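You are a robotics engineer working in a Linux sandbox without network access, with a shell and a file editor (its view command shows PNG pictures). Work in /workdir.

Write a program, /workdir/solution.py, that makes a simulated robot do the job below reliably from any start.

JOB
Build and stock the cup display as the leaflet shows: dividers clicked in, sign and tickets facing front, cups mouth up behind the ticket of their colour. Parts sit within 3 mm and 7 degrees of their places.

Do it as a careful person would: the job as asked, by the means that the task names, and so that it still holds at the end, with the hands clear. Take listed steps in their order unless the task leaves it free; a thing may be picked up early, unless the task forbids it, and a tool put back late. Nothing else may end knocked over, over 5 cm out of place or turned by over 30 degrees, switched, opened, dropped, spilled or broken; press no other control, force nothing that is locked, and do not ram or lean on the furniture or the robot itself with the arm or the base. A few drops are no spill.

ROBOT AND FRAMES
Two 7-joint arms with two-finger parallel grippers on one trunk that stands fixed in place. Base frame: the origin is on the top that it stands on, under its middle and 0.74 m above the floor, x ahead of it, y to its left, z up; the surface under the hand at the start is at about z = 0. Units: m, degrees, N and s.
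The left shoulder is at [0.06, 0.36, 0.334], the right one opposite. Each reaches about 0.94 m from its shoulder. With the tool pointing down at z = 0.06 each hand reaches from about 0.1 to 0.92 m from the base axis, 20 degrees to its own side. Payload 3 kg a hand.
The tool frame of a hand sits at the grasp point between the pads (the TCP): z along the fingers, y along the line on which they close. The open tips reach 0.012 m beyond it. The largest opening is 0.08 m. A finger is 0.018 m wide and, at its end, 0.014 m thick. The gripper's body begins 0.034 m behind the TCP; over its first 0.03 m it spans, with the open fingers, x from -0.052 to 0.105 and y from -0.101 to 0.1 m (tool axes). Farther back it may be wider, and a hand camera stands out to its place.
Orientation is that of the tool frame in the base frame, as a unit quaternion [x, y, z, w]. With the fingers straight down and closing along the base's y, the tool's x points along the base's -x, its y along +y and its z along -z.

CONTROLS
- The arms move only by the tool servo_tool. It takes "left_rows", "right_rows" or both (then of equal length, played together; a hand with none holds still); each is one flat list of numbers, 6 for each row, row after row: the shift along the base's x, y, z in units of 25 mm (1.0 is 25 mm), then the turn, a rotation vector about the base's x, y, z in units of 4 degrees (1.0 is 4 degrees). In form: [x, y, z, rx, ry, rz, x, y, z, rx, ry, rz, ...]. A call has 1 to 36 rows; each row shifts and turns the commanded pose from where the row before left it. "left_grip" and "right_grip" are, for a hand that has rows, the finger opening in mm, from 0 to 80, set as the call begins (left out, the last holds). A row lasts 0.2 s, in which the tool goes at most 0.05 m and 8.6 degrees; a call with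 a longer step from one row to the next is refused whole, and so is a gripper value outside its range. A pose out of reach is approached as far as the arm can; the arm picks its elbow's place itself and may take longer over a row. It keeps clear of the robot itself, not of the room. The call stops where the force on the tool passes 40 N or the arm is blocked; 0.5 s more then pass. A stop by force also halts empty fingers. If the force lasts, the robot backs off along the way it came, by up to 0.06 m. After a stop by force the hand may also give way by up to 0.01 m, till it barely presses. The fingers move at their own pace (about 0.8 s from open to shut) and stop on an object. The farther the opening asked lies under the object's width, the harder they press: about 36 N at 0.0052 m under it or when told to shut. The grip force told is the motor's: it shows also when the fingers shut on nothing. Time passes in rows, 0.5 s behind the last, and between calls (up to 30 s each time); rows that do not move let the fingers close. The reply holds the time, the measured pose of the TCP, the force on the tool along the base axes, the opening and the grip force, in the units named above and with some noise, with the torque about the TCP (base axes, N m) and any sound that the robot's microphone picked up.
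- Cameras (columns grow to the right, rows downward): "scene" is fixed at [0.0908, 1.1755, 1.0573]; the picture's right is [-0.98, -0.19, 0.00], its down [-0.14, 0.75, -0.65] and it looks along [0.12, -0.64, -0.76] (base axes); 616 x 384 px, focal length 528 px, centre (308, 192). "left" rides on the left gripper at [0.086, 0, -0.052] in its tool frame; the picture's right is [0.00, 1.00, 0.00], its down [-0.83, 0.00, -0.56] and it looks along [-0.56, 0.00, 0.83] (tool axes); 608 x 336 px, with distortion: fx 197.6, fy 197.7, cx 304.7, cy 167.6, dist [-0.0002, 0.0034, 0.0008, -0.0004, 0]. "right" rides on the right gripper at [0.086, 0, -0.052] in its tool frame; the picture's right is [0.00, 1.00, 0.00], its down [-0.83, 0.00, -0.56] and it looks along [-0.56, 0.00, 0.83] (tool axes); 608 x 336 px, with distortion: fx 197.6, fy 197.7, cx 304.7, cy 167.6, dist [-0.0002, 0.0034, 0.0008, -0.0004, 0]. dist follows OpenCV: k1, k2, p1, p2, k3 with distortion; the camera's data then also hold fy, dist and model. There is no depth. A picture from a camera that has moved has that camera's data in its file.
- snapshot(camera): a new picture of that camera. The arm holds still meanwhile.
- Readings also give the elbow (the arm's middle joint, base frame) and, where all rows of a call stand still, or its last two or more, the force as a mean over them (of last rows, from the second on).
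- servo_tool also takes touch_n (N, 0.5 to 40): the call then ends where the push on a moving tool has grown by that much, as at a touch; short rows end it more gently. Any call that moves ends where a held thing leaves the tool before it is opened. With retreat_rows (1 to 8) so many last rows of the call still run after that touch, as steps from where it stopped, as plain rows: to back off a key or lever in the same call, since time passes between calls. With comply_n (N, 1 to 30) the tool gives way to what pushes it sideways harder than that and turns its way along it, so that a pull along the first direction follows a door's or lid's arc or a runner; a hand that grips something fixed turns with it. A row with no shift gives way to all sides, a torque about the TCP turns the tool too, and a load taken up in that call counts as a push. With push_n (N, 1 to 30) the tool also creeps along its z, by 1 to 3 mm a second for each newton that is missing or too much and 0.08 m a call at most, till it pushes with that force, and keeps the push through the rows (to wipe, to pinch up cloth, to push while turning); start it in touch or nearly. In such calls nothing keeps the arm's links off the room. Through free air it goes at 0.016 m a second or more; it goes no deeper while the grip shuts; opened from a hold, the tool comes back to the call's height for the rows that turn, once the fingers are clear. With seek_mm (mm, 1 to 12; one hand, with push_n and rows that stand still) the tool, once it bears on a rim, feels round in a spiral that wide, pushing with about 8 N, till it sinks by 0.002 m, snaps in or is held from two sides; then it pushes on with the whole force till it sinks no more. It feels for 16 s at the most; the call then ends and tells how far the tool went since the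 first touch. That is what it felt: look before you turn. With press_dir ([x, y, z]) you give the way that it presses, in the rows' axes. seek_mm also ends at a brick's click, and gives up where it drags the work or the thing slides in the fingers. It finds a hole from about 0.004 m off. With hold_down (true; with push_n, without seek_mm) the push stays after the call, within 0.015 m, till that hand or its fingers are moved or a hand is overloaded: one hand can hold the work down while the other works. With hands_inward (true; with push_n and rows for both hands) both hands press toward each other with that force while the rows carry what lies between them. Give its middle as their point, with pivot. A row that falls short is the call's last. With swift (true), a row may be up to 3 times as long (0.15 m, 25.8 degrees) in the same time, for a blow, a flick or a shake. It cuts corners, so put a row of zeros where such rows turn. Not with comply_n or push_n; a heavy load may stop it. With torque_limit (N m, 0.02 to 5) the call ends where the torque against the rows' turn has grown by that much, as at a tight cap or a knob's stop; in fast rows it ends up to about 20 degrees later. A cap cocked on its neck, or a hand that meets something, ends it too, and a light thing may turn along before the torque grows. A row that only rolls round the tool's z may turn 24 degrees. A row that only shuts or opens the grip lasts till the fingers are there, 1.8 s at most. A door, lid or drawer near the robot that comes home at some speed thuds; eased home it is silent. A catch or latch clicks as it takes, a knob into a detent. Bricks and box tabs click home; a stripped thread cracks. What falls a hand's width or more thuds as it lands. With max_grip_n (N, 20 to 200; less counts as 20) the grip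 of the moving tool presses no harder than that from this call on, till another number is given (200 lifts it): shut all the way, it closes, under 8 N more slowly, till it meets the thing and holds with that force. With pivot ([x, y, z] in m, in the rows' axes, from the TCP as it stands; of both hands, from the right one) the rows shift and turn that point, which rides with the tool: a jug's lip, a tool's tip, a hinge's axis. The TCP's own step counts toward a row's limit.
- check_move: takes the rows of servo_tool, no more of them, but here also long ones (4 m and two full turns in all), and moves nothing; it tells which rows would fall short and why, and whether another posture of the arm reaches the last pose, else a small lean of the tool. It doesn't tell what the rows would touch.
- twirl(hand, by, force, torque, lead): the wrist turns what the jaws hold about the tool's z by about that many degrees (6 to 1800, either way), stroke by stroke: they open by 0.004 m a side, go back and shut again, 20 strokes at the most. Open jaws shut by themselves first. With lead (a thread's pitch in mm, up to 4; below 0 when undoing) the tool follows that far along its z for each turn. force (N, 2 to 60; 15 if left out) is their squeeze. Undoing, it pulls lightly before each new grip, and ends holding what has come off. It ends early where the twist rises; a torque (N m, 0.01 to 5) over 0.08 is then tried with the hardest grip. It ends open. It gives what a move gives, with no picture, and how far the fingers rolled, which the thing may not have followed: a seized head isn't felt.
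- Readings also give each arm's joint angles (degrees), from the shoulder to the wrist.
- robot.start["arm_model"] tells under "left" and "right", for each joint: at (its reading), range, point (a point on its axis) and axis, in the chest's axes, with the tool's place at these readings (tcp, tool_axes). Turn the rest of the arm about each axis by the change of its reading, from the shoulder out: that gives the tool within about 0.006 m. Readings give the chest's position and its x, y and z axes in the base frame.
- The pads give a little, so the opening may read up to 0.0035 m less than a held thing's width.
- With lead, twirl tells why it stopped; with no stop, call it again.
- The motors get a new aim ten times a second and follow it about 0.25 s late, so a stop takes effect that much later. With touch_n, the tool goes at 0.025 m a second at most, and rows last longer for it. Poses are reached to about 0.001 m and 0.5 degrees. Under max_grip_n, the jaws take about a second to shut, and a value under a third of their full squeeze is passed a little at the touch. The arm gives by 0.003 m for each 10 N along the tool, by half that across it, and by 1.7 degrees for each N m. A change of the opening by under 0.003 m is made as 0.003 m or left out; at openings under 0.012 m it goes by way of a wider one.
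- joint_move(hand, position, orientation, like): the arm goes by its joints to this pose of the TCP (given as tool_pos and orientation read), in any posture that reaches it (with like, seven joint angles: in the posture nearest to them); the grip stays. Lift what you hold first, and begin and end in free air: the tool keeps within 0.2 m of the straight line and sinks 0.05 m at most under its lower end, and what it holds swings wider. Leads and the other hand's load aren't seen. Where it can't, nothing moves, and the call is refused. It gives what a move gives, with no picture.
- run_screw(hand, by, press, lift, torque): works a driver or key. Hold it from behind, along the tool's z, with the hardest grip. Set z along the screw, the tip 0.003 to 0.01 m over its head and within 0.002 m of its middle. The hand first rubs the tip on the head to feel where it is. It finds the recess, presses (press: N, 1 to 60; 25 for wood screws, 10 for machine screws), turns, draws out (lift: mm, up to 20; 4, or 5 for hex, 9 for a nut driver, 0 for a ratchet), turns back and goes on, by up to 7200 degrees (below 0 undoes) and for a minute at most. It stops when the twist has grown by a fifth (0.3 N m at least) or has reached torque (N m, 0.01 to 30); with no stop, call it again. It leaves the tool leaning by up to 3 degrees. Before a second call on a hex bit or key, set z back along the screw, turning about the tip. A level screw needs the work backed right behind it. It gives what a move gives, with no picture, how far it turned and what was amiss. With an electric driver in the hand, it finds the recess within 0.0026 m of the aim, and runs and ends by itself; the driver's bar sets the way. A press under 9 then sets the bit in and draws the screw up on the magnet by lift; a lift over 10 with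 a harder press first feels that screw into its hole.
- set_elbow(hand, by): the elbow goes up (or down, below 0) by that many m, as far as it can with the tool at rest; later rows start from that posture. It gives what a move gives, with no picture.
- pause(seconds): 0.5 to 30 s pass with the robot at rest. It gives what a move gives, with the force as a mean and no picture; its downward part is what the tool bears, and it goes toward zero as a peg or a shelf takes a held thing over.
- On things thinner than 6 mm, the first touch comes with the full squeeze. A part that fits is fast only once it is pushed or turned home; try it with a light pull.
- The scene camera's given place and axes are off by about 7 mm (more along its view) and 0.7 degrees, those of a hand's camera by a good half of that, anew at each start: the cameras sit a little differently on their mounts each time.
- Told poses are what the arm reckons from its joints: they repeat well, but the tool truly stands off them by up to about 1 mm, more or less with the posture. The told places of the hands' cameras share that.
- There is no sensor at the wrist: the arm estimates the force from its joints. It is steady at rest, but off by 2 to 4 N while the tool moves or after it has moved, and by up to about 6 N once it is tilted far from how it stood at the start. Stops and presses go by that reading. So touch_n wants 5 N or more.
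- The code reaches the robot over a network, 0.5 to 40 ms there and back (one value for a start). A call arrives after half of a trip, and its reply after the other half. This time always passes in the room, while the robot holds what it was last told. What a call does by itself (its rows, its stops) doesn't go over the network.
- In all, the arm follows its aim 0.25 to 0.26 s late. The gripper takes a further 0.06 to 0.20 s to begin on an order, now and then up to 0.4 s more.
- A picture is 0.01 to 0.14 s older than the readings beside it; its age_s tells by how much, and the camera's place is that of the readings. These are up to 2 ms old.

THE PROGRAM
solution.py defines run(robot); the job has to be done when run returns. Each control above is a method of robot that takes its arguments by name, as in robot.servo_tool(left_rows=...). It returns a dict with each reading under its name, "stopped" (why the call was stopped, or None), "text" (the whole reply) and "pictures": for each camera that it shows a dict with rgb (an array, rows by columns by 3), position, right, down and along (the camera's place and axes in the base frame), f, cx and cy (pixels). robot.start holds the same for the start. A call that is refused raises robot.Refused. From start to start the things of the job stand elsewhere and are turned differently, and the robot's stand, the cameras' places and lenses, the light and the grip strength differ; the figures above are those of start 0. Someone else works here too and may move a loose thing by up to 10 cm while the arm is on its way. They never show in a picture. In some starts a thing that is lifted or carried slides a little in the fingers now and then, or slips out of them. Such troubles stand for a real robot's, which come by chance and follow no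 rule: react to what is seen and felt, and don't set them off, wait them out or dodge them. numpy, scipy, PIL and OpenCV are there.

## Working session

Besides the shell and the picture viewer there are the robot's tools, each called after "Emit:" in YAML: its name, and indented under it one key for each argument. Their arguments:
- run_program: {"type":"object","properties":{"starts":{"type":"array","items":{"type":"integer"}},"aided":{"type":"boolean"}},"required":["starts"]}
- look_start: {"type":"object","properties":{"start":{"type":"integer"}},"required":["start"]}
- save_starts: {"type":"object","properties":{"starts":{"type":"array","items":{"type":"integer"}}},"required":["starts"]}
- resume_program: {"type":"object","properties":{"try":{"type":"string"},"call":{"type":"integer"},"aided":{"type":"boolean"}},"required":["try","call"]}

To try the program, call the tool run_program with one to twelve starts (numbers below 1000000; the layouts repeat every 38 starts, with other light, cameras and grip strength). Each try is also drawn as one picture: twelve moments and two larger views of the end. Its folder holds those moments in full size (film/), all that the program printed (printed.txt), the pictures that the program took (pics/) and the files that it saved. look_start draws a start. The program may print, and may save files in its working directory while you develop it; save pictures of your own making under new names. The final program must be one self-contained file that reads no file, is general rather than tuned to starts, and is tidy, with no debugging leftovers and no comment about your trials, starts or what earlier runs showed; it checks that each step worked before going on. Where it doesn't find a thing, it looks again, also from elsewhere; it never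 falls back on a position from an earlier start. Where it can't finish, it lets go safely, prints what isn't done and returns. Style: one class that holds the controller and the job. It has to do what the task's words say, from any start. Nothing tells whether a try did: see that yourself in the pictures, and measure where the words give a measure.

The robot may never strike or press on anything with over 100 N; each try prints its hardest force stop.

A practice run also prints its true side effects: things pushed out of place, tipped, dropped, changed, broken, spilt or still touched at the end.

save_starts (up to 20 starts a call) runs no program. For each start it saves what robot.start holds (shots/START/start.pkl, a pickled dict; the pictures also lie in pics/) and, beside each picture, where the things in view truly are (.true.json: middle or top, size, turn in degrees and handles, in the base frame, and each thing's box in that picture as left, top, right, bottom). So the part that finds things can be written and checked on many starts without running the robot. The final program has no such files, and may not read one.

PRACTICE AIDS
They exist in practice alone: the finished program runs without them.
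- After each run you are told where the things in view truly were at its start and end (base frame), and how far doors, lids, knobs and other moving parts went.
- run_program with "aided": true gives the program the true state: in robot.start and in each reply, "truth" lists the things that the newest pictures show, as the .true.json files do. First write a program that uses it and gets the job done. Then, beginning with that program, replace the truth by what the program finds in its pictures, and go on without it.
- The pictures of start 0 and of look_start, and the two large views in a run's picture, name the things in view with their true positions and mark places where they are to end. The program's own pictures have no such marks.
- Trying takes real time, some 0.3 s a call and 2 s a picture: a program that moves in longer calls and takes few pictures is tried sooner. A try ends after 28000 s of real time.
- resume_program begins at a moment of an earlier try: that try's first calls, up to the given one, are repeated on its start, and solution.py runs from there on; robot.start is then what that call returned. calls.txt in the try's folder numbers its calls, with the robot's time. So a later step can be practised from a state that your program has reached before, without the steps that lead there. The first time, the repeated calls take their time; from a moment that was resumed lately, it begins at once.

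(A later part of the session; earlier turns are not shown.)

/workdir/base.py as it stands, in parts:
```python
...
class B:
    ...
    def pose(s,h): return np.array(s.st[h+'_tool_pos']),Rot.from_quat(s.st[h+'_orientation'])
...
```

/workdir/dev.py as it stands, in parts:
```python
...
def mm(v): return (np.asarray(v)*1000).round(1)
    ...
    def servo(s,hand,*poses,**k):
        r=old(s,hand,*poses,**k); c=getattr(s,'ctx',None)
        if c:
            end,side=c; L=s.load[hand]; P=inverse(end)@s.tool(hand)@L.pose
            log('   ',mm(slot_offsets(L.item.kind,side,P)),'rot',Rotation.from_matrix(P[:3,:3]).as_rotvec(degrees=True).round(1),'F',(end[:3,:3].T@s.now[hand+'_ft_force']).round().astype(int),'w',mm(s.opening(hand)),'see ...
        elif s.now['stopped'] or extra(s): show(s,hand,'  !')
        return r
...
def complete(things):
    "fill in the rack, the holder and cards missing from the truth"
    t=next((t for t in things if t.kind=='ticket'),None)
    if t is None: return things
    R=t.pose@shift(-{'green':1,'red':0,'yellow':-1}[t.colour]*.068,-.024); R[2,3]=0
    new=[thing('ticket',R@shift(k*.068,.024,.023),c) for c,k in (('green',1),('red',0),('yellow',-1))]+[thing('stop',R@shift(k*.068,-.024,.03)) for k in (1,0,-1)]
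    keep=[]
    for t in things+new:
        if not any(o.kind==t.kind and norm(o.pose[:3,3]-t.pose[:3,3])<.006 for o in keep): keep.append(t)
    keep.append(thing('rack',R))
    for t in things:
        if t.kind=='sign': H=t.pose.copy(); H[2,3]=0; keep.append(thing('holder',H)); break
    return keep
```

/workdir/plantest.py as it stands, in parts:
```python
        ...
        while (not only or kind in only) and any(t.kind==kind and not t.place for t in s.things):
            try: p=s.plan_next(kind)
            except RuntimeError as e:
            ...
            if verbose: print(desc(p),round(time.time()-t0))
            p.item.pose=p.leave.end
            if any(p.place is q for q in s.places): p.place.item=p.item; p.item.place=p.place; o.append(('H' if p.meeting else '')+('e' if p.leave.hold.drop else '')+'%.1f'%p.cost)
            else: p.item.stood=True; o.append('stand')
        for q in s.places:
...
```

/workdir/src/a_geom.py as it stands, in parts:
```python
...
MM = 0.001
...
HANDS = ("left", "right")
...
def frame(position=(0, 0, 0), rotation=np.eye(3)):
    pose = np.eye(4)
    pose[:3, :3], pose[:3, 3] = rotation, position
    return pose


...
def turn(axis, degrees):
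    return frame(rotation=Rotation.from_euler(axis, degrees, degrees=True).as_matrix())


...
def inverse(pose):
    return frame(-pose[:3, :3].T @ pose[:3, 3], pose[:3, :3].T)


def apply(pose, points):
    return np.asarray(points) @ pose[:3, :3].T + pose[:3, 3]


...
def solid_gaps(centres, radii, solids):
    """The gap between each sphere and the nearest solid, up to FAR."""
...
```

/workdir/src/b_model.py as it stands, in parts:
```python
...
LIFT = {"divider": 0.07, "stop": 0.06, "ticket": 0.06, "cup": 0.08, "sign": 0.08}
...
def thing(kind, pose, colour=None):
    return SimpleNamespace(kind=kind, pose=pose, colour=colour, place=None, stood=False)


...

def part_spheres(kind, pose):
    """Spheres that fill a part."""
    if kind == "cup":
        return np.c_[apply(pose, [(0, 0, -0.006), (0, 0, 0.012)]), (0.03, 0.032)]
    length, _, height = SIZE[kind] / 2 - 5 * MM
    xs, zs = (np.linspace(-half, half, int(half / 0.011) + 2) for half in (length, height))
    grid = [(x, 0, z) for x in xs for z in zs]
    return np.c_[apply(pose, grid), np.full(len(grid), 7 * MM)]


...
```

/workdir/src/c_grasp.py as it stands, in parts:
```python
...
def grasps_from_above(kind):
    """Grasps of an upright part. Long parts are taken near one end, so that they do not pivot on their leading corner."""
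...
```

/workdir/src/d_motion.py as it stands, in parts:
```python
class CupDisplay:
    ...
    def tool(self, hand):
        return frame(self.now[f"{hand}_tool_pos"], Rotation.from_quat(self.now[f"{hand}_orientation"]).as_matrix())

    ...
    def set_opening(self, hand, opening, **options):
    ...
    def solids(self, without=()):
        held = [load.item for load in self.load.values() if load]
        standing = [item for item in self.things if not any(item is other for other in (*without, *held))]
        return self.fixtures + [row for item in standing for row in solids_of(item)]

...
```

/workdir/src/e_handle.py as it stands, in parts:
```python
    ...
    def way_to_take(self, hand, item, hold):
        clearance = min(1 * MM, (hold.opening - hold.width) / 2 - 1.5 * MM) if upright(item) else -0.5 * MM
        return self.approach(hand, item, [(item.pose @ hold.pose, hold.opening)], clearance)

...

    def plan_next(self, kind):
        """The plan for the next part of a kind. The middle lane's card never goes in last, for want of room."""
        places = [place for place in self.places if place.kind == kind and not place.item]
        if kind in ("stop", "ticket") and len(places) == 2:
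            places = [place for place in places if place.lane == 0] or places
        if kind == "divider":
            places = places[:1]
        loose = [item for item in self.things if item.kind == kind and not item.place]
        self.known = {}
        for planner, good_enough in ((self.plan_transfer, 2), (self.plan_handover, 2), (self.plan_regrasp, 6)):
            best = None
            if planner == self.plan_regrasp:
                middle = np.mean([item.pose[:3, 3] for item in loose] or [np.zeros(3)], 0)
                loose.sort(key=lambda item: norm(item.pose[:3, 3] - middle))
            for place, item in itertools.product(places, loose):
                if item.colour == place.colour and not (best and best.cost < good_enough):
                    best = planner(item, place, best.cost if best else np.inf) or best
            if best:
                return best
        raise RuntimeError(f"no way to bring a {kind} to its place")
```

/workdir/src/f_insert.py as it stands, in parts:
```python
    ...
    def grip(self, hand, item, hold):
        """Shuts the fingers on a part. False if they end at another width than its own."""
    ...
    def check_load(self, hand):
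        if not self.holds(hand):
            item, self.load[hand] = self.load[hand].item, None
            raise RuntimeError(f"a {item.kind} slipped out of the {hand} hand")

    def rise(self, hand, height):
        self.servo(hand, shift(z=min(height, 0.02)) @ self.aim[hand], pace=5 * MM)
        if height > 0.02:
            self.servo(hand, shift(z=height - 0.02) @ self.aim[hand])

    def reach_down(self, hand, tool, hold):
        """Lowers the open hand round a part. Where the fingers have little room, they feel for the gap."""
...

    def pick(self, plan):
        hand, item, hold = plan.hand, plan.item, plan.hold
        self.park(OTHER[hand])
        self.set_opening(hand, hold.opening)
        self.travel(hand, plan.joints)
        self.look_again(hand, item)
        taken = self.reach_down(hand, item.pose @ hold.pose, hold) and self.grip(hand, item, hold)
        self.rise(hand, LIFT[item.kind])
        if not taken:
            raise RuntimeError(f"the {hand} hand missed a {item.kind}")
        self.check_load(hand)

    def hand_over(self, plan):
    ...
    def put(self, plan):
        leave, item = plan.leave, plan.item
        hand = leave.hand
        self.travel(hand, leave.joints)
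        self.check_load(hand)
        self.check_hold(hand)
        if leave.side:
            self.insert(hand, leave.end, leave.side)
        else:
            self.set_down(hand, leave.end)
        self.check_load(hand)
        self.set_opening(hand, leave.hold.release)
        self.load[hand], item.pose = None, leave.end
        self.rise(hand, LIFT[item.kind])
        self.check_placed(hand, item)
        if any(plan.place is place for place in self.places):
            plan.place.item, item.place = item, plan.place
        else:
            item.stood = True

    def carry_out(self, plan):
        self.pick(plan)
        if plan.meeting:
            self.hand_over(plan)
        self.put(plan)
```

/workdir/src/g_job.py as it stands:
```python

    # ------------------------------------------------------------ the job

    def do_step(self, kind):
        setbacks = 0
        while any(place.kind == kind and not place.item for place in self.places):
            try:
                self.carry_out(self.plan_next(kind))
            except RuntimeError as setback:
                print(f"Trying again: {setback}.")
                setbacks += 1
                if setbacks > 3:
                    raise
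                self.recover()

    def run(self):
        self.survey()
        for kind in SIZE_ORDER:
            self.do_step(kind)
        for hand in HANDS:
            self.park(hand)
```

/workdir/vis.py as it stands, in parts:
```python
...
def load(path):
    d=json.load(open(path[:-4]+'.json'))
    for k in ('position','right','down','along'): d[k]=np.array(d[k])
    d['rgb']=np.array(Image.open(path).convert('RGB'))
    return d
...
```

```bash
cd /workdir && python3 - <<'E'
p='src/b_model.py'; s=open(p).read()
s=s.replace('place=None, stood=False)','place=None, stand=None, home=pose)')
s=s.replace('''def part_spheres(kind, pose):
    """Spheres that fill a part."""
''','''def part_spheres(kind, pose):
    """Spheres that fill a part."""
    if kind == "rack":
        grid = [(x, y, 0.012) for x in np.linspace(-0.098, 0.098, 15) for y in (-0.029, 0.029)]
        return np.c_[apply(pose, grid), np.full(len(grid), 0.011)]
''')
open(p,'w').write(s)
p='src/e_handle.py'; s=open(p).read()
s=s.replace('''    def plan_next(self, kind):''','''    def ways_to_take(self, item):
        for hold, hand in itertools.product(grasps_from_above(item.kind), HANDS):
            way = self.way_to_take(hand, item, hold)
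            if way and way.cost < 3:
                yield SimpleNamespace(item=item, hand=hand, hold=hold, joints=way.joints)

    def move_stand(self, stand, pose):
        """Notes that a rack or holder now stands elsewhere, with the parts in it."""
        for item in self.things:
            if item.stand is stand:
                item.pose = pose @ inverse(stand.pose) @ item.pose
        stand.pose, self.known = pose, {}

    def plan_drag(self, rack):
        """If a card is out of reach, a way to draw the rack a little by another, so that all are within reach."""
        cards = [item for item in self.things if item.stand is rack]
        self.known, here = {}, rack.pose
        reachable = [card for card in cards if next(self.ways_to_take(card), None)]
        if len(reachable) in (0, len(cards)):
            return None
        handles = [way for card in reachable for way in itertools.islice(self.ways_to_take(card), 4)]
        others, plan = self.solids(without=[rack, *cards])[1:], None
        for distance, angle in itertools.product((0.025, 0.04), (0, 40, -40, 75, -75, 110)):
            step = apply(turn("z", angle), (distance, 0, 0)) + rack.home[:3, 3] - here[:3, 3]
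            spheres = part_spheres("rack", frame(step) @ here)
            if not plan and solid_gaps(spheres[:, :3], spheres[:, 3], others).min() > 3 * MM:
                self.move_stand(rack, frame(step) @ here)
                if all(next(self.ways_to_take(card), None) for card in cards):
                    plan = next((way for way in handles if self.way_to_take(way.hand, way.item, way.hold)), None)
                if plan:
                    plan.step = step
                self.move_stand(rack, here)
        return plan

    def plan_next(self, kind):''')
open(p,'w').write(s)
p='src/f_insert.py'; s=open(p).read()
s=s.replace('''        else:
            item.stood = True
''','')
s=s.replace('''        self.load[hand], item.pose = None, leave.end
''','''        self.load[hand], item.pose, item.stand = None, leave.end, None
''')
s=s.replace('''    def pick(self, plan):
        hand, item, hold = plan.hand, plan.item, plan.hold
''','''    def take_hold(self, plan):
        hand, item, hold = plan.hand, plan.item, plan.hold
''')
s=s.replace('''        taken = self.reach_down(hand, item.pose @ hold.pose, hold) and self.grip(hand, item, hold)
        self.rise(hand, LIFT[item.kind])
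        if not taken:
            raise RuntimeError(f"the {hand} hand missed a {item.kind}")
        self.check_load(hand)
''','''        if not (self.reach_down(hand, item.pose @ hold.pose, hold) and self.grip(hand, item, hold)):
            self.rise(hand, LIFT[item.kind])
            raise RuntimeError(f"the {hand} hand missed a {item.kind}")

    def pick(self, plan):
        self.take_hold(plan)
        self.rise(plan.hand, LIFT[plan.item.kind])
        self.check_load(plan.hand)

    def drag(self, plan):
        hand, rack = plan.hand, plan.item.stand
        self.take_hold(plan)
        start = self.tool(hand)[:3, 3]
        self.servo(hand, frame(plan.step) @ self.aim[hand], touch_n=12, pace=4 * MM)
        self.move_stand(rack, frame((self.tool(hand)[:3, 3] - start) * (1, 1, 0)) @ rack.pose)
        self.set_opening(hand, plan.hold.release)
        self.load[hand] = None
        self.rise(hand, LIFT[plan.item.kind])
''')
open(p,'w').write(s)
p='src/g_job.py'; s=open(p).read()
s=s.replace('''                self.carry_out(self.plan_next(kind))''','''                drag = kind in ("stop", "ticket") and self.plan_drag(self.rack)
                if drag:
                    self.drag(drag)
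                self.carry_out(self.plan_next(kind))''')
open(p,'w').write(s)
p='dev.py'; s=open(p).read()
s=s.replace("    keep.append(thing('rack',R))\n","    keep.append(thing('rack',R))\n    for t in keep:\n        if t.kind in('stop','ticket') and np.abs(apply(inverse(R),t.pose[:3,3])[:2]).tolist()<[.08,.03] and abs(apply(inverse(R),t.pose[:3,3])[1])<.03: t.stand=keep[-1]\n")
open(p,'w').write(s)
p='plantest.py'; s=open(p).read()
s=s.replace("            try: p=s.plan_next(kind)","""            rack=[t for t in s.things if t.kind=='rack'][0]; d=kind in('stop','ticket') and s.plan_drag(rack)
            if d: o.append(f'DRAG{mm(d.step[:2])}'); s.move_stand(rack,frame(d.step)@rack.pose)
            try: p=s.plan_next(kind)""").replace("p.item.pose=p.leave.end","p.item.pose=p.leave.end; p.item.stand=None").replace("p.item.stood=True; ","")
open(p,'w').write(s)
E
./build.sh dev.py && cd tmp && (OMP_NUM_THREADS=1 timeout 570 python3 -W ignore ../plantest.py stop ticket 6 7 27 34 4 > a.txt & OMP_NUM_THREADS=1 timeout 570 python3 -W ignore ../plantest.py stop ticket 11 28 29 15 17 > b.txt; wait; cat a.txt b.txt)
```

```text
6 y-0.07 d: s:DRAG[25.  0.],1.0,2.7,e2.7 t:e2.1,e3.5,e3.2 c: s: t 18
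7 y0.03 d: s:DRAG[25.  0.],1.7,1.2,1.6 t:e2.2,e3.3,e2.6 c: s: t 11
27 y-0.07 d: s:DRAG[25.  0.],1.0,1.1,1.7 t:e2.0,e4.8,e2.9 c: s: t 11
34 y0.43 d: s:2.6,e6.5,stand,e2.7 t:e4.7,e4.6,stand,e4.0 c: s: t 28
4 y-0.02 d: s:1.3,1.9,e2.5 t:e2.0,e3.1,e3.4 c: s: t 13
11 y0.18 d: s:DRAG[25.  0.],0.8,0.8,2.1 t:e2.0,e3.3,e2.1 c: s: t 7
28 y-0.07 d: s:2.0,e3.3,3.2 t:e3.4,e5.6,e2.7 c: s: t 28
29 y-0.07 d: s:2.5,2.6,e2.6 t:e3.3,e4.8,e2.7 c: s: t 41
15 y0.43 d: s:e3.3,e5.6,3.5 t:e2.9,e6.1,e4.7 c: s: t 20
17 y0.13 d: s:1.9,1.4,2.1 t:e3.3,e3.1,stand,e1.5 c: s: t 25
```

```bash
cd /workdir && wc -l src/*.py *.py && cat build.sh && cat src/a_geom.py src/b_model.py
```

```text
   259 src/a_geom.py
    95 src/b_model.py
    87 src/c_grasp.py
   202 src/d_motion.py
   166 src/e_handle.py
   146 src/f_insert.py
    24 src/g_job.py
    52 aided.py
    57 ba_tray.py
    34 base.py
    73 dev.py
    15 ex1.py
     9 ex10.py
    30 ex11.py
    18 ex12.py
    36 ex2.py
    44 ex3.py
    27 ex4.py
    31 ex5.py
    66 ex6.py
    16 ex7.py
    15 ex8.py
    20 ex9.py
    52 fit.py
    59 kin.py
    24 mock.py
    18 mont.py
    35 plantest.py
  1052 solution.py
    13 tab.py
    24 vis.py
  2799 total
#!/bin/bash
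# build.sh [extra files] -> solution.py
cd /workdir; cat src/[a-y]_*.py "$@" > solution.py
"""Builds and stocks the paper cup display with two arms and their hand cameras.

Poses are 4 x 4 matrices in the base frame, lengths are in metres. A flat part's own frame has
x along its length, y out of its printed face and z up.
"""
import functools
import itertools
from types import SimpleNamespace

import cv2
import numpy as np
from scipy import ndimage
from scipy.optimize import least_squares
from scipy.spatial.transform import Rotation

MM = 0.001
FAR = 0.03
HANDS = ("left", "right")
OTHER = {"left": "right", "right": "left"}


# ---------------------------------------------------------------- poses

def frame(position=(0, 0, 0), rotation=np.eye(3)):
    pose = np.eye(4)
    pose[:3, :3], pose[:3, 3] = rotation, position
    return pose


def shift(x=0.0, y=0.0, z=0.0):
    return frame((x, y, z))


def turn(axis, degrees):
    return frame(rotation=Rotation.from_euler(axis, degrees, degrees=True).as_matrix())


def planar(x, y, yaw, z=0.0):
    return shift(x, y, z) @ turn("z", yaw)


def yaw_of(pose):
    return np.degrees(np.arctan2(pose[1, 0], pose[0, 0]))


def inverse(pose):
    return frame(-pose[:3, :3].T @ pose[:3, 3], pose[:3, :3].T)


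def apply(pose, points):
    return np.asarray(points) @ pose[:3, :3].T + pose[:3, 3]


def step_between(start, end):
    """The shift and the rotation vector (degrees) that lead from one pose to another."""
    spin = Rotation.from_matrix(end[:3, :3] @ start[:3, :3].T).as_rotvec(degrees=True)
    return end[:3, 3] - start[:3, 3], spin


def nudged(pose, change):
    """The pose shifted and turned (radians) along its own axes."""
    return pose @ frame(change[:3], Rotation.from_rotvec(change[3:6]).as_matrix())


def dot(a, b):
    return (a * b).sum(-1)


def cross(a, b):
    return a[..., (1, 2, 0)] * b[..., (2, 0, 1)] - a[..., (2, 0, 1)] * b[..., (1, 2, 0)]


def norm(a):
    return np.sqrt(dot(a, a))


def unit(a):
    return a / np.maximum(norm(a), 1e-12)[..., None]


DOWN = turn("y", 180)


# ---------------------------------------------------------------- the arms

# Modified Denavit-Hartenberg rows (a, d, twist in quarter turns) of the right arm, which the left mirrors.
LINKS = ((0, 0.333, 0), (0, 0, -1), (0, 0.316, 1), (0.0825, 0, 1),
         (-0.0825, 0.384, -1), (0, 0, 1), (0.088, 0, 1), (0, 0.207, 0))
ARM_BASE = np.array([0.06, -0.36, 0.001])
MIRROR = {"right": np.ones(3), "left": np.array([1.0, -1.0, 1.0])}
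HAND_MOUNT = np.radians(225)
READING_SIGN = np.array([1, 1, 1, -1, 1, -1, 1])
READING_ZERO = np.array([0, 0, 0, 0, 0, 180, 45])
JOINT_LOW = np.radians([-164, -99, -164, -174, -164, 1, -164])
JOINT_HIGH = np.radians([164, 99, 164, -6, 164, 213, 164])
JOINT_LEVER = np.array([0.8, 0.8, 0.5, 0.5, 0.25, 0.25, 0.15])
RAISED = np.radians([0, -25, 0, -115, 0, 90, 45])

# Spheres that fill the links: link, centre in its frame, radius.
LINK_SPHERES = np.array([
    (0, 0, -.08, 0, .06), (0, 0, -.03, 0, .06), (0, 0, 0, -.12, .06), (0, 0, 0, -.17, .06),
    (0, 0, -.025, -.07, .06), (1, 0, 0, .03, .06), (1, 0, 0, .08, .06), (1, 0, -.12, 0, .06),
    (1, 0, -.17, 0, .06), (1, 0, -.07, .025, .06), (2, 0, 0, -.06, .05), (2, 0, 0, -.1, .06),
    (2, .08, .06, 0, .055), (2, .08, .02, 0, .055), (2, .04, .03, -.035, .055), (3, 0, 0, .02, .055),
    (3, 0, 0, .06, .055), (3, -.08, .095, 0, .06), (3, -.08, .06, 0, .055), (3, -.04, .035, .03, .055),
    (4, 0, .055, 0, .052), (4, 0, .075, 0, .052), (4, 0, 0, -.22, .06), (4, 0, .05, -.18, .05),
    (4, 0, .075, -.14, .035), (4, 0, .082, -.11, .033), (4, 0, .087, -.08, .033), (4, 0, .09, -.05, .035),
    (5, 0, 0, 0, .055), (5, .088, .035, 0, .05), (5, .088, -.01, 0, .05), (5, .045, 0, 0, .05),
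    (6, 0, 0, .08, .048), (6, .045, .045, .083, .028)])
SPHERE_LINK = LINK_SPHERES[:, 0].astype(int)

# Spheres that fill the gripper's body, its side box and the camera: centre in the tool frame, radius.
BODY_SPHERES = np.array(
    [(0, y, z, .021) for y in np.linspace(-.081, .081, 9) for z in (-.055, -.082)]
    + [(x, y, -.044, .010) for y in np.linspace(-.088, .088, 13) for x in (-.008, .008)]
    + [(-.040, y, z, .014) for y in np.linspace(-.034, .034, 5) for z in (-.049, -.066)]
    + [(x, y, -.045, .006) for x in (-.014, .014) for y in (-.096, .096)]
    + [(-.048, y, -.043, .005) for y in (-.039, .039)]
    + [(.090, y, -.058, .021) for y in (-.004, .004)]
    + [(0, 0, -.09, .033), (.04, 0, -.077, .012), (.06, 0, -.069, .012)])

# Spheres that fill one finger, measured from its pad.
FINGER_SPHERES = np.array(
    [(x, y, .008, .004) for x in (-.005, .005) for y in (.004, .010)]
    + [(x, y, z, r) for x in (-.002, .002) for y, z, r in (
        (.007, .002, .007), (.007, -.004, .007), (.0105, -.014, .008), (.014, -.022, .009), (.018, -.03, .01))])


def hand_spheres(opening):
    finger = FINGER_SPHERES + (0, opening / 2, 0, 0)
    return np.vstack([BODY_SPHERES, finger, finger * (1, -1, 1, 1)])


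LINK_OFFSETS = np.array([turn("x", 90 * twist) @ shift(a, 0, d) for a, d, twist in LINKS])


def link_frames(hand, joints):
    """Axes and origins of the seven links and the tool for each row of joint angles."""
    angles = np.c_[np.atleast_2d(joints), np.full(np.size(joints) // 7, -HAND_MOUNT)].T[..., None]
    cos, sin, mirror = np.cos(angles), np.sin(angles), MIRROR[hand]
    poses = np.repeat(LINK_OFFSETS[:, None], angles.shape[1], 1)
    x, y = LINK_OFFSETS[:, None, :, 0], LINK_OFFSETS[:, None, :, 1]
    poses[..., 0], poses[..., 1] = cos * x + sin * y, cos * y - sin * x
    for link in range(1, 8):
        poses[link] = poses[link - 1] @ poses[link]
    poses = poses.swapaxes(0, 1)
    axes = poses[..., :3, :3] * mirror[:, None]
    axes[:, -1] *= mirror
    return axes, (poses[..., :3, 3] + ARM_BASE) * mirror


def tool_pose(hand, joints):
    axes, origins = link_frames(hand, joints)
    return frame(origins[0, -1], axes[0, -1])


def arm_spheres(hand, joints, on_tool):
    """Centres (posture, sphere, 3) and radii of the links' spheres and of those riding on the tool."""
    axes, origins = link_frames(hand, joints)
    links = origins[:, SPHERE_LINK] + np.einsum("nkij,kj->nki", axes[:, SPHERE_LINK], LINK_SPHERES[:, 1:4])
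    riding = origins[:, -1:] + on_tool[:, :3] @ axes[:, -1].transpose(0, 2, 1)
    return np.concatenate([links, riding], 1), np.r_[LINK_SPHERES[:, 4], on_tool[:, 3]]


def limit_gap(joints):
    return np.minimum(joints - JOINT_LOW, JOINT_HIGH - joints).min(-1)


def postures(hand, pose, count=140):
    """Joint angles that reach the tool pose, solved in closed form for a range of last joint angles."""
    mirror = MIRROR[hand]
    position, axes = pose[:3, 3] * mirror, pose[:3, :3] * mirror[:, None] * mirror
    q7 = np.linspace(JOINT_LOW[6], JOINT_HIGH[6], count)
    roll = (q7 - HAND_MOUNT)[:, None]
    x6, y6 = np.cos(roll) * axes[:, 0] - np.sin(roll) * axes[:, 1], -axes[:, 2]
    y5 = -cross(x6, y6)
    to_shoulder = ARM_BASE + (0, 0, 0.333) - position - 0.207 * y6 + 0.088 * x6
    upper, fore = np.hypot(0.316, 0.0825), np.hypot(0.384, 0.0825)
    along_x, along_y = dot(to_shoulder, x6), dot(to_shoulder, y6)
    with np.errstate(invalid="ignore"):
        q4 = np.arccos((upper ** 2 + fore ** 2 - dot(to_shoulder, to_shoulder)) / (2 * upper * fore))
        q4 -= np.pi + np.arctan2(0.0825, 0.316) + np.arctan2(0.0825, 0.384)
        c4, s4 = np.cos(q4), np.sin(q4)
        side = np.sign(0.0825 - 0.0825 * c4 - 0.316 * s4)
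        spread = np.arccos((0.0825 * s4 - 0.316 * c4 - 0.384) / np.hypot(along_x, along_y))
    found = []
    for wrist, shoulder in itertools.product((1, -1), repeat=2):
        q6 = (np.arctan2(along_x, along_y) + wrist * spread + 0.5) % (2 * np.pi) - 0.5
        c6, s6 = np.cos(q6)[:, None], np.sin(q6)[:, None]
        x5, z5 = c6 * x6 - s6 * y6, s6 * x6 + c6 * y6
        q5 = np.arctan2(-dot(to_shoulder, y5) * side, dot(to_shoulder, x5) * side)
        x4 = np.cos(q5)[:, None] * x5 - np.sin(q5)[:, None] * y5
        x3, z3 = c4[:, None] * x4 - s4[:, None] * z5, s4[:, None] * x4 + c4[:, None] * z5
        q2 = shoulder * np.arccos(np.clip(z3[:, 2], -1, 1))
        q1 = np.arctan2(shoulder * z3[:, 1], shoulder * z3[:, 0])
        z2 = np.stack([-np.sin(q1), np.cos(q1), 0 * q1], 1)
        q3 = np.arctan2(dot(x3, z2), dot(x3, cross(z2, z3)))
        found.append(np.stack([q1, q2, q3, q4, q5, q6, q7], 1))
    found = np.vstack(found)
    return found[limit_gap(found) > 0.02]


def follow(hand, joints, goal, steps=2):
    """Where each posture ends when its tool goes straight to the goal, and whether it gets there."""
    joints = np.array(joints, ndmin=2)
    sign = MIRROR[hand][1]
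    for left in [*range(steps, 0, -1), 1, 1]:
        axes, origins = link_frames(hand, joints)
        spin = cross(axes[:, -1].swapaxes(1, 2), goal[:3, :3].T).sum(1) / 2
        error = np.hstack([goal[:3, 3] - origins[:, -1], 0.3 * spin])
        pivots = sign * axes[:, :7, :, 2]
        jacobian = np.concatenate([cross(pivots, origins[:, -1:] - origins[:, :7]), 0.3 * pivots], 2)
        damped = jacobian.transpose(0, 2, 1) @ jacobian + 1e-4 * np.eye(6)
        joints = joints + (jacobian @ np.linalg.solve(damped, error[..., None] / left))[..., 0]
    return joints, norm(error) < 0.5 * MM


# ---------------------------------------------------------------- distances

def solid(pose, half, rounding=0.0):
    """A box whose upright edges may be rounded, as one row of numbers that ends with its bounds."""
    extent = np.abs(pose[:3, :3]) @ half
    return np.r_[inverse(pose)[:3].ravel(), half, rounding, pose[:3, 3] - extent, pose[:3, 3] + extent]


def post(x, y, bottom, top, radius):
    return solid(shift(x, y, (bottom + top) / 2), (radius, radius, (top - bottom) / 2), radius)


def solid_gaps(centres, radii, solids):
    """The gap between each sphere and the nearest solid, up to FAR."""
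    solids, flat = np.asarray(solids), centres.reshape(-1, 3)
    sizes = np.broadcast_to(radii, centres.shape[:-1]).ravel()
    near = np.ones((len(flat), len(solids)), bool)
    for axis in range(3):
        along = flat[:, axis, None]
        near &= (along + (sizes + FAR)[:, None] > solids[:, 16 + axis])
        near &= (along - (sizes + FAR)[:, None] < solids[:, 19 + axis])
    sphere, which = np.nonzero(near)
    rows = solids[which]
    to_local, rounding = rows[:, :12].reshape(-1, 3, 4), rows[:, 15]
    local = np.einsum("nij,nj->ni", to_local[..., :3], flat[sphere]) + to_local[..., 3]
    x, y, z = (np.abs(local) - rows[:, 12:15]).T
    x, y = x + rounding, y + rounding
    level = np.hypot(np.maximum(x, 0), np.maximum(y, 0)) + np.minimum(np.maximum(x, y), 0) - rounding
    distance = np.hypot(np.maximum(level, 0), np.maximum(z, 0)) + np.minimum(np.maximum(level, z), 0)
    gaps = np.full(len(flat), FAR)
    np.minimum.at(gaps, sphere, distance - sizes[sphere])
    return gaps.reshape(centres.shape[:-1])


def sphere_gaps(centres, radii, others, other_radii):
    """The least gap between two sets of spheres, for each posture."""
    centres, others = centres.astype(np.float32), others.astype(np.float32)
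    squares = dot(centres, centres)[..., None] + dot(others, others)[..., None, :]
    squares -= 2 * centres @ np.swapaxes(others, -1, -2)
    gaps = np.sqrt(np.maximum(squares, 0)) - (radii[:, None] + other_radii).astype(np.float32)
    return gaps.min((-1, -2), initial=FAR)


# ---------------------------------------------------------------- the room and the kit

TABLE = solid(shift(0.4, 0, -0.5), (2, 2, 0.5))
WALLS = [solid(shift(1.33, 0, 0), (0.5, 2, 2)), solid(shift(-0.95, 0, 0), (0.5, 2, 2)),
         solid(shift(0, 1.5, 0), (2, 0.45, 2)), solid(shift(0, -1.5, 0), (2, 0.45, 2))]
LOW_THINGS = solid(shift(0.4, 0, 0), (2, 2, 0.055))
# The arms' feet and the mast between them, with the berth that the arms keep from them.
ROBOT_SOLIDS = np.array(
    [post(0.06, y, -0.1, 0.16, 0.1) for y in (-0.36, 0.36)]
    + [solid(shift(-0.03, y, 0), (0.09, 0.12, 0.145), 0.03) for y in (-0.36, 0.36)]
    + [post(0, 0, -0.1, 0.07, 0.053), solid(shift(-0.016, 0, 0.087), (0.099, 0.032, 0.023)),
       solid(shift(0, 0, 0.1) @ turn("y", -12.5) @ shift(z=0.5), (0.03, 0.03, 0.5), 0.03)])
ARM_MARGIN = 0.015
TRAVEL_MARGIN = 0.015

SIZE = {"divider": np.array([140, 4, 46]) * MM, "stop": np.array([52, 5, 50]) * MM,
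        "ticket": np.array([52, 5, 36]) * MM, "sign": np.array([220, 4, 150]) * MM,
        "cup": np.array([58, 58, 60]) * MM}
SEAT, SLOT_DEPTH = 6 * MM, 13 * MM
LANES = {"red": 70 * MM, "yellow": 0.0, "green": -70 * MM}
DIVIDER_ROWS = np.array([-105, -35, 35, 105]) * MM
SLOT_ROW = {"ticket": -98 * MM, "stop": -76 * MM, "sign": 81 * MM}
CUP_ROWS = (-35 * MM, 35 * MM)
SIZE_ORDER = ("divider", "stop", "ticket", "cup", "sign")
LIFT = {"divider": 0.07, "stop": 0.06, "ticket": 0.06, "cup": 0.08, "sign": 0.08}
BACK_OFF = 0.07
ENTRY_PITCH = {"divider": 6.5, "stop": 6.5, "ticket": 6.5, "sign": 4.5}
ENTRY_INSET = 3.5 * MM

# What each kind of thing fills, as boxes in its own frame: centre, half size and rounding in mm.
SHAPES = {
    "divider": [((0, 0, 0), (70, 2, 23), 0), ((0, 0, -17), (70, 6, 6), 0)],
    "stop": [((0, 0, 0), (26, 2.5, 25), 0)],
    "ticket": [((0, 0, 0), (26, 2.5, 18), 0)],
    "sign": [((0, 0, 0), (110, 2, 75), 0)],
    "cup": [((0, 0, 0), (29, 29, 30), 29)],
    "tray": [((0, 0, 3), (75, 123, 3), 0), ((-88.5, 0, 10), (18.5, 123, 10), 0),
             ((81.5, 0, 10), (11.5, 123, 10), 0)],
    "rack": [((0, 0, 9), (107, 38, 9), 0)],
    "holder": [((0, 0, 9), (123, 25, 9), 0)],
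}


def thing(kind, pose, colour=None):
    return SimpleNamespace(kind=kind, pose=pose, colour=colour, place=None, stand=None, home=pose)


def places_in(tray):
    """Where the leaflet puts each part, in the order of its steps."""
    spots = [("divider", None, 0, y, 0) for y in DIVIDER_ROWS]
    spots += [("stop", None, SLOT_ROW["stop"], y, 90) for y in LANES.values()]
    spots += [("ticket", colour, SLOT_ROW["ticket"], y, 90) for colour, y in LANES.items()]
    spots += [("cup", colour, x, y, 0) for x in CUP_ROWS for colour, y in LANES.items()]
    spots += [("sign", None, SLOT_ROW["sign"], 0, 90)]
    return [SimpleNamespace(kind=kind, colour=colour, lane=y, slotted=kind != "cup", item=None,
                            pose=tray @ planar(x, y, yaw, SEAT + SIZE[kind][2] / 2))
            for kind, colour, x, y, yaw in spots]


def pitched(kind, side, along, across, sink, pitch):
    """A part's pose in the frame of its place, one lower corner leading and `sink` below the slot's lip."""
    corner = SIZE[kind] / 2 * (side, 0, -1)
    return (frame(corner + (side * along, across, SLOT_DEPTH)) @ turn("y", side * pitch)
            @ shift(z=-sink) @ frame(-corner))


def slot_offsets(kind, side, pose):
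    """The `along`, `across` and `sink` of a pitched pose."""
    corner = SIZE[kind] / 2 * (side, 0, -1)
    offset = apply(pose, corner) - corner
    sink = (SLOT_DEPTH - offset[2]) / pose[2, 2]
    crossing = offset + sink * pose[:3, 2]
    return side * crossing[0], crossing[1], sink


def solids_of(item):
    return [solid(item.pose @ frame(np.array(centre) * MM), np.array(half) * MM, rounding * MM)
            for centre, half, rounding in SHAPES[item.kind]]


def part_spheres(kind, pose):
    """Spheres that fill a part."""
    if kind == "rack":
        grid = [(x, y, 0.012) for x in np.linspace(-0.098, 0.098, 15) for y in (-0.029, 0.029)]
        return np.c_[apply(pose, grid), np.full(len(grid), 0.011)]
    if kind == "cup":
        return np.c_[apply(pose, [(0, 0, -0.006), (0, 0, 0.012)]), (0.03, 0.032)]
    length, _, height = SIZE[kind] / 2 - 5 * MM
    xs, zs = (np.linspace(-half, half, int(half / 0.011) + 2) for half in (length, height))
    grid = [(x, 0, z) for x in xs for z in zs]
    return np.c_[apply(pose, grid), np.full(len(grid), 7 * MM)]


CAMERA = frame((0.086, 0, -0.052), unit(np.array([[0, 1, 0], [-0.829, 0, -0.559], [-0.559, 0, 0.829]])).T)
```

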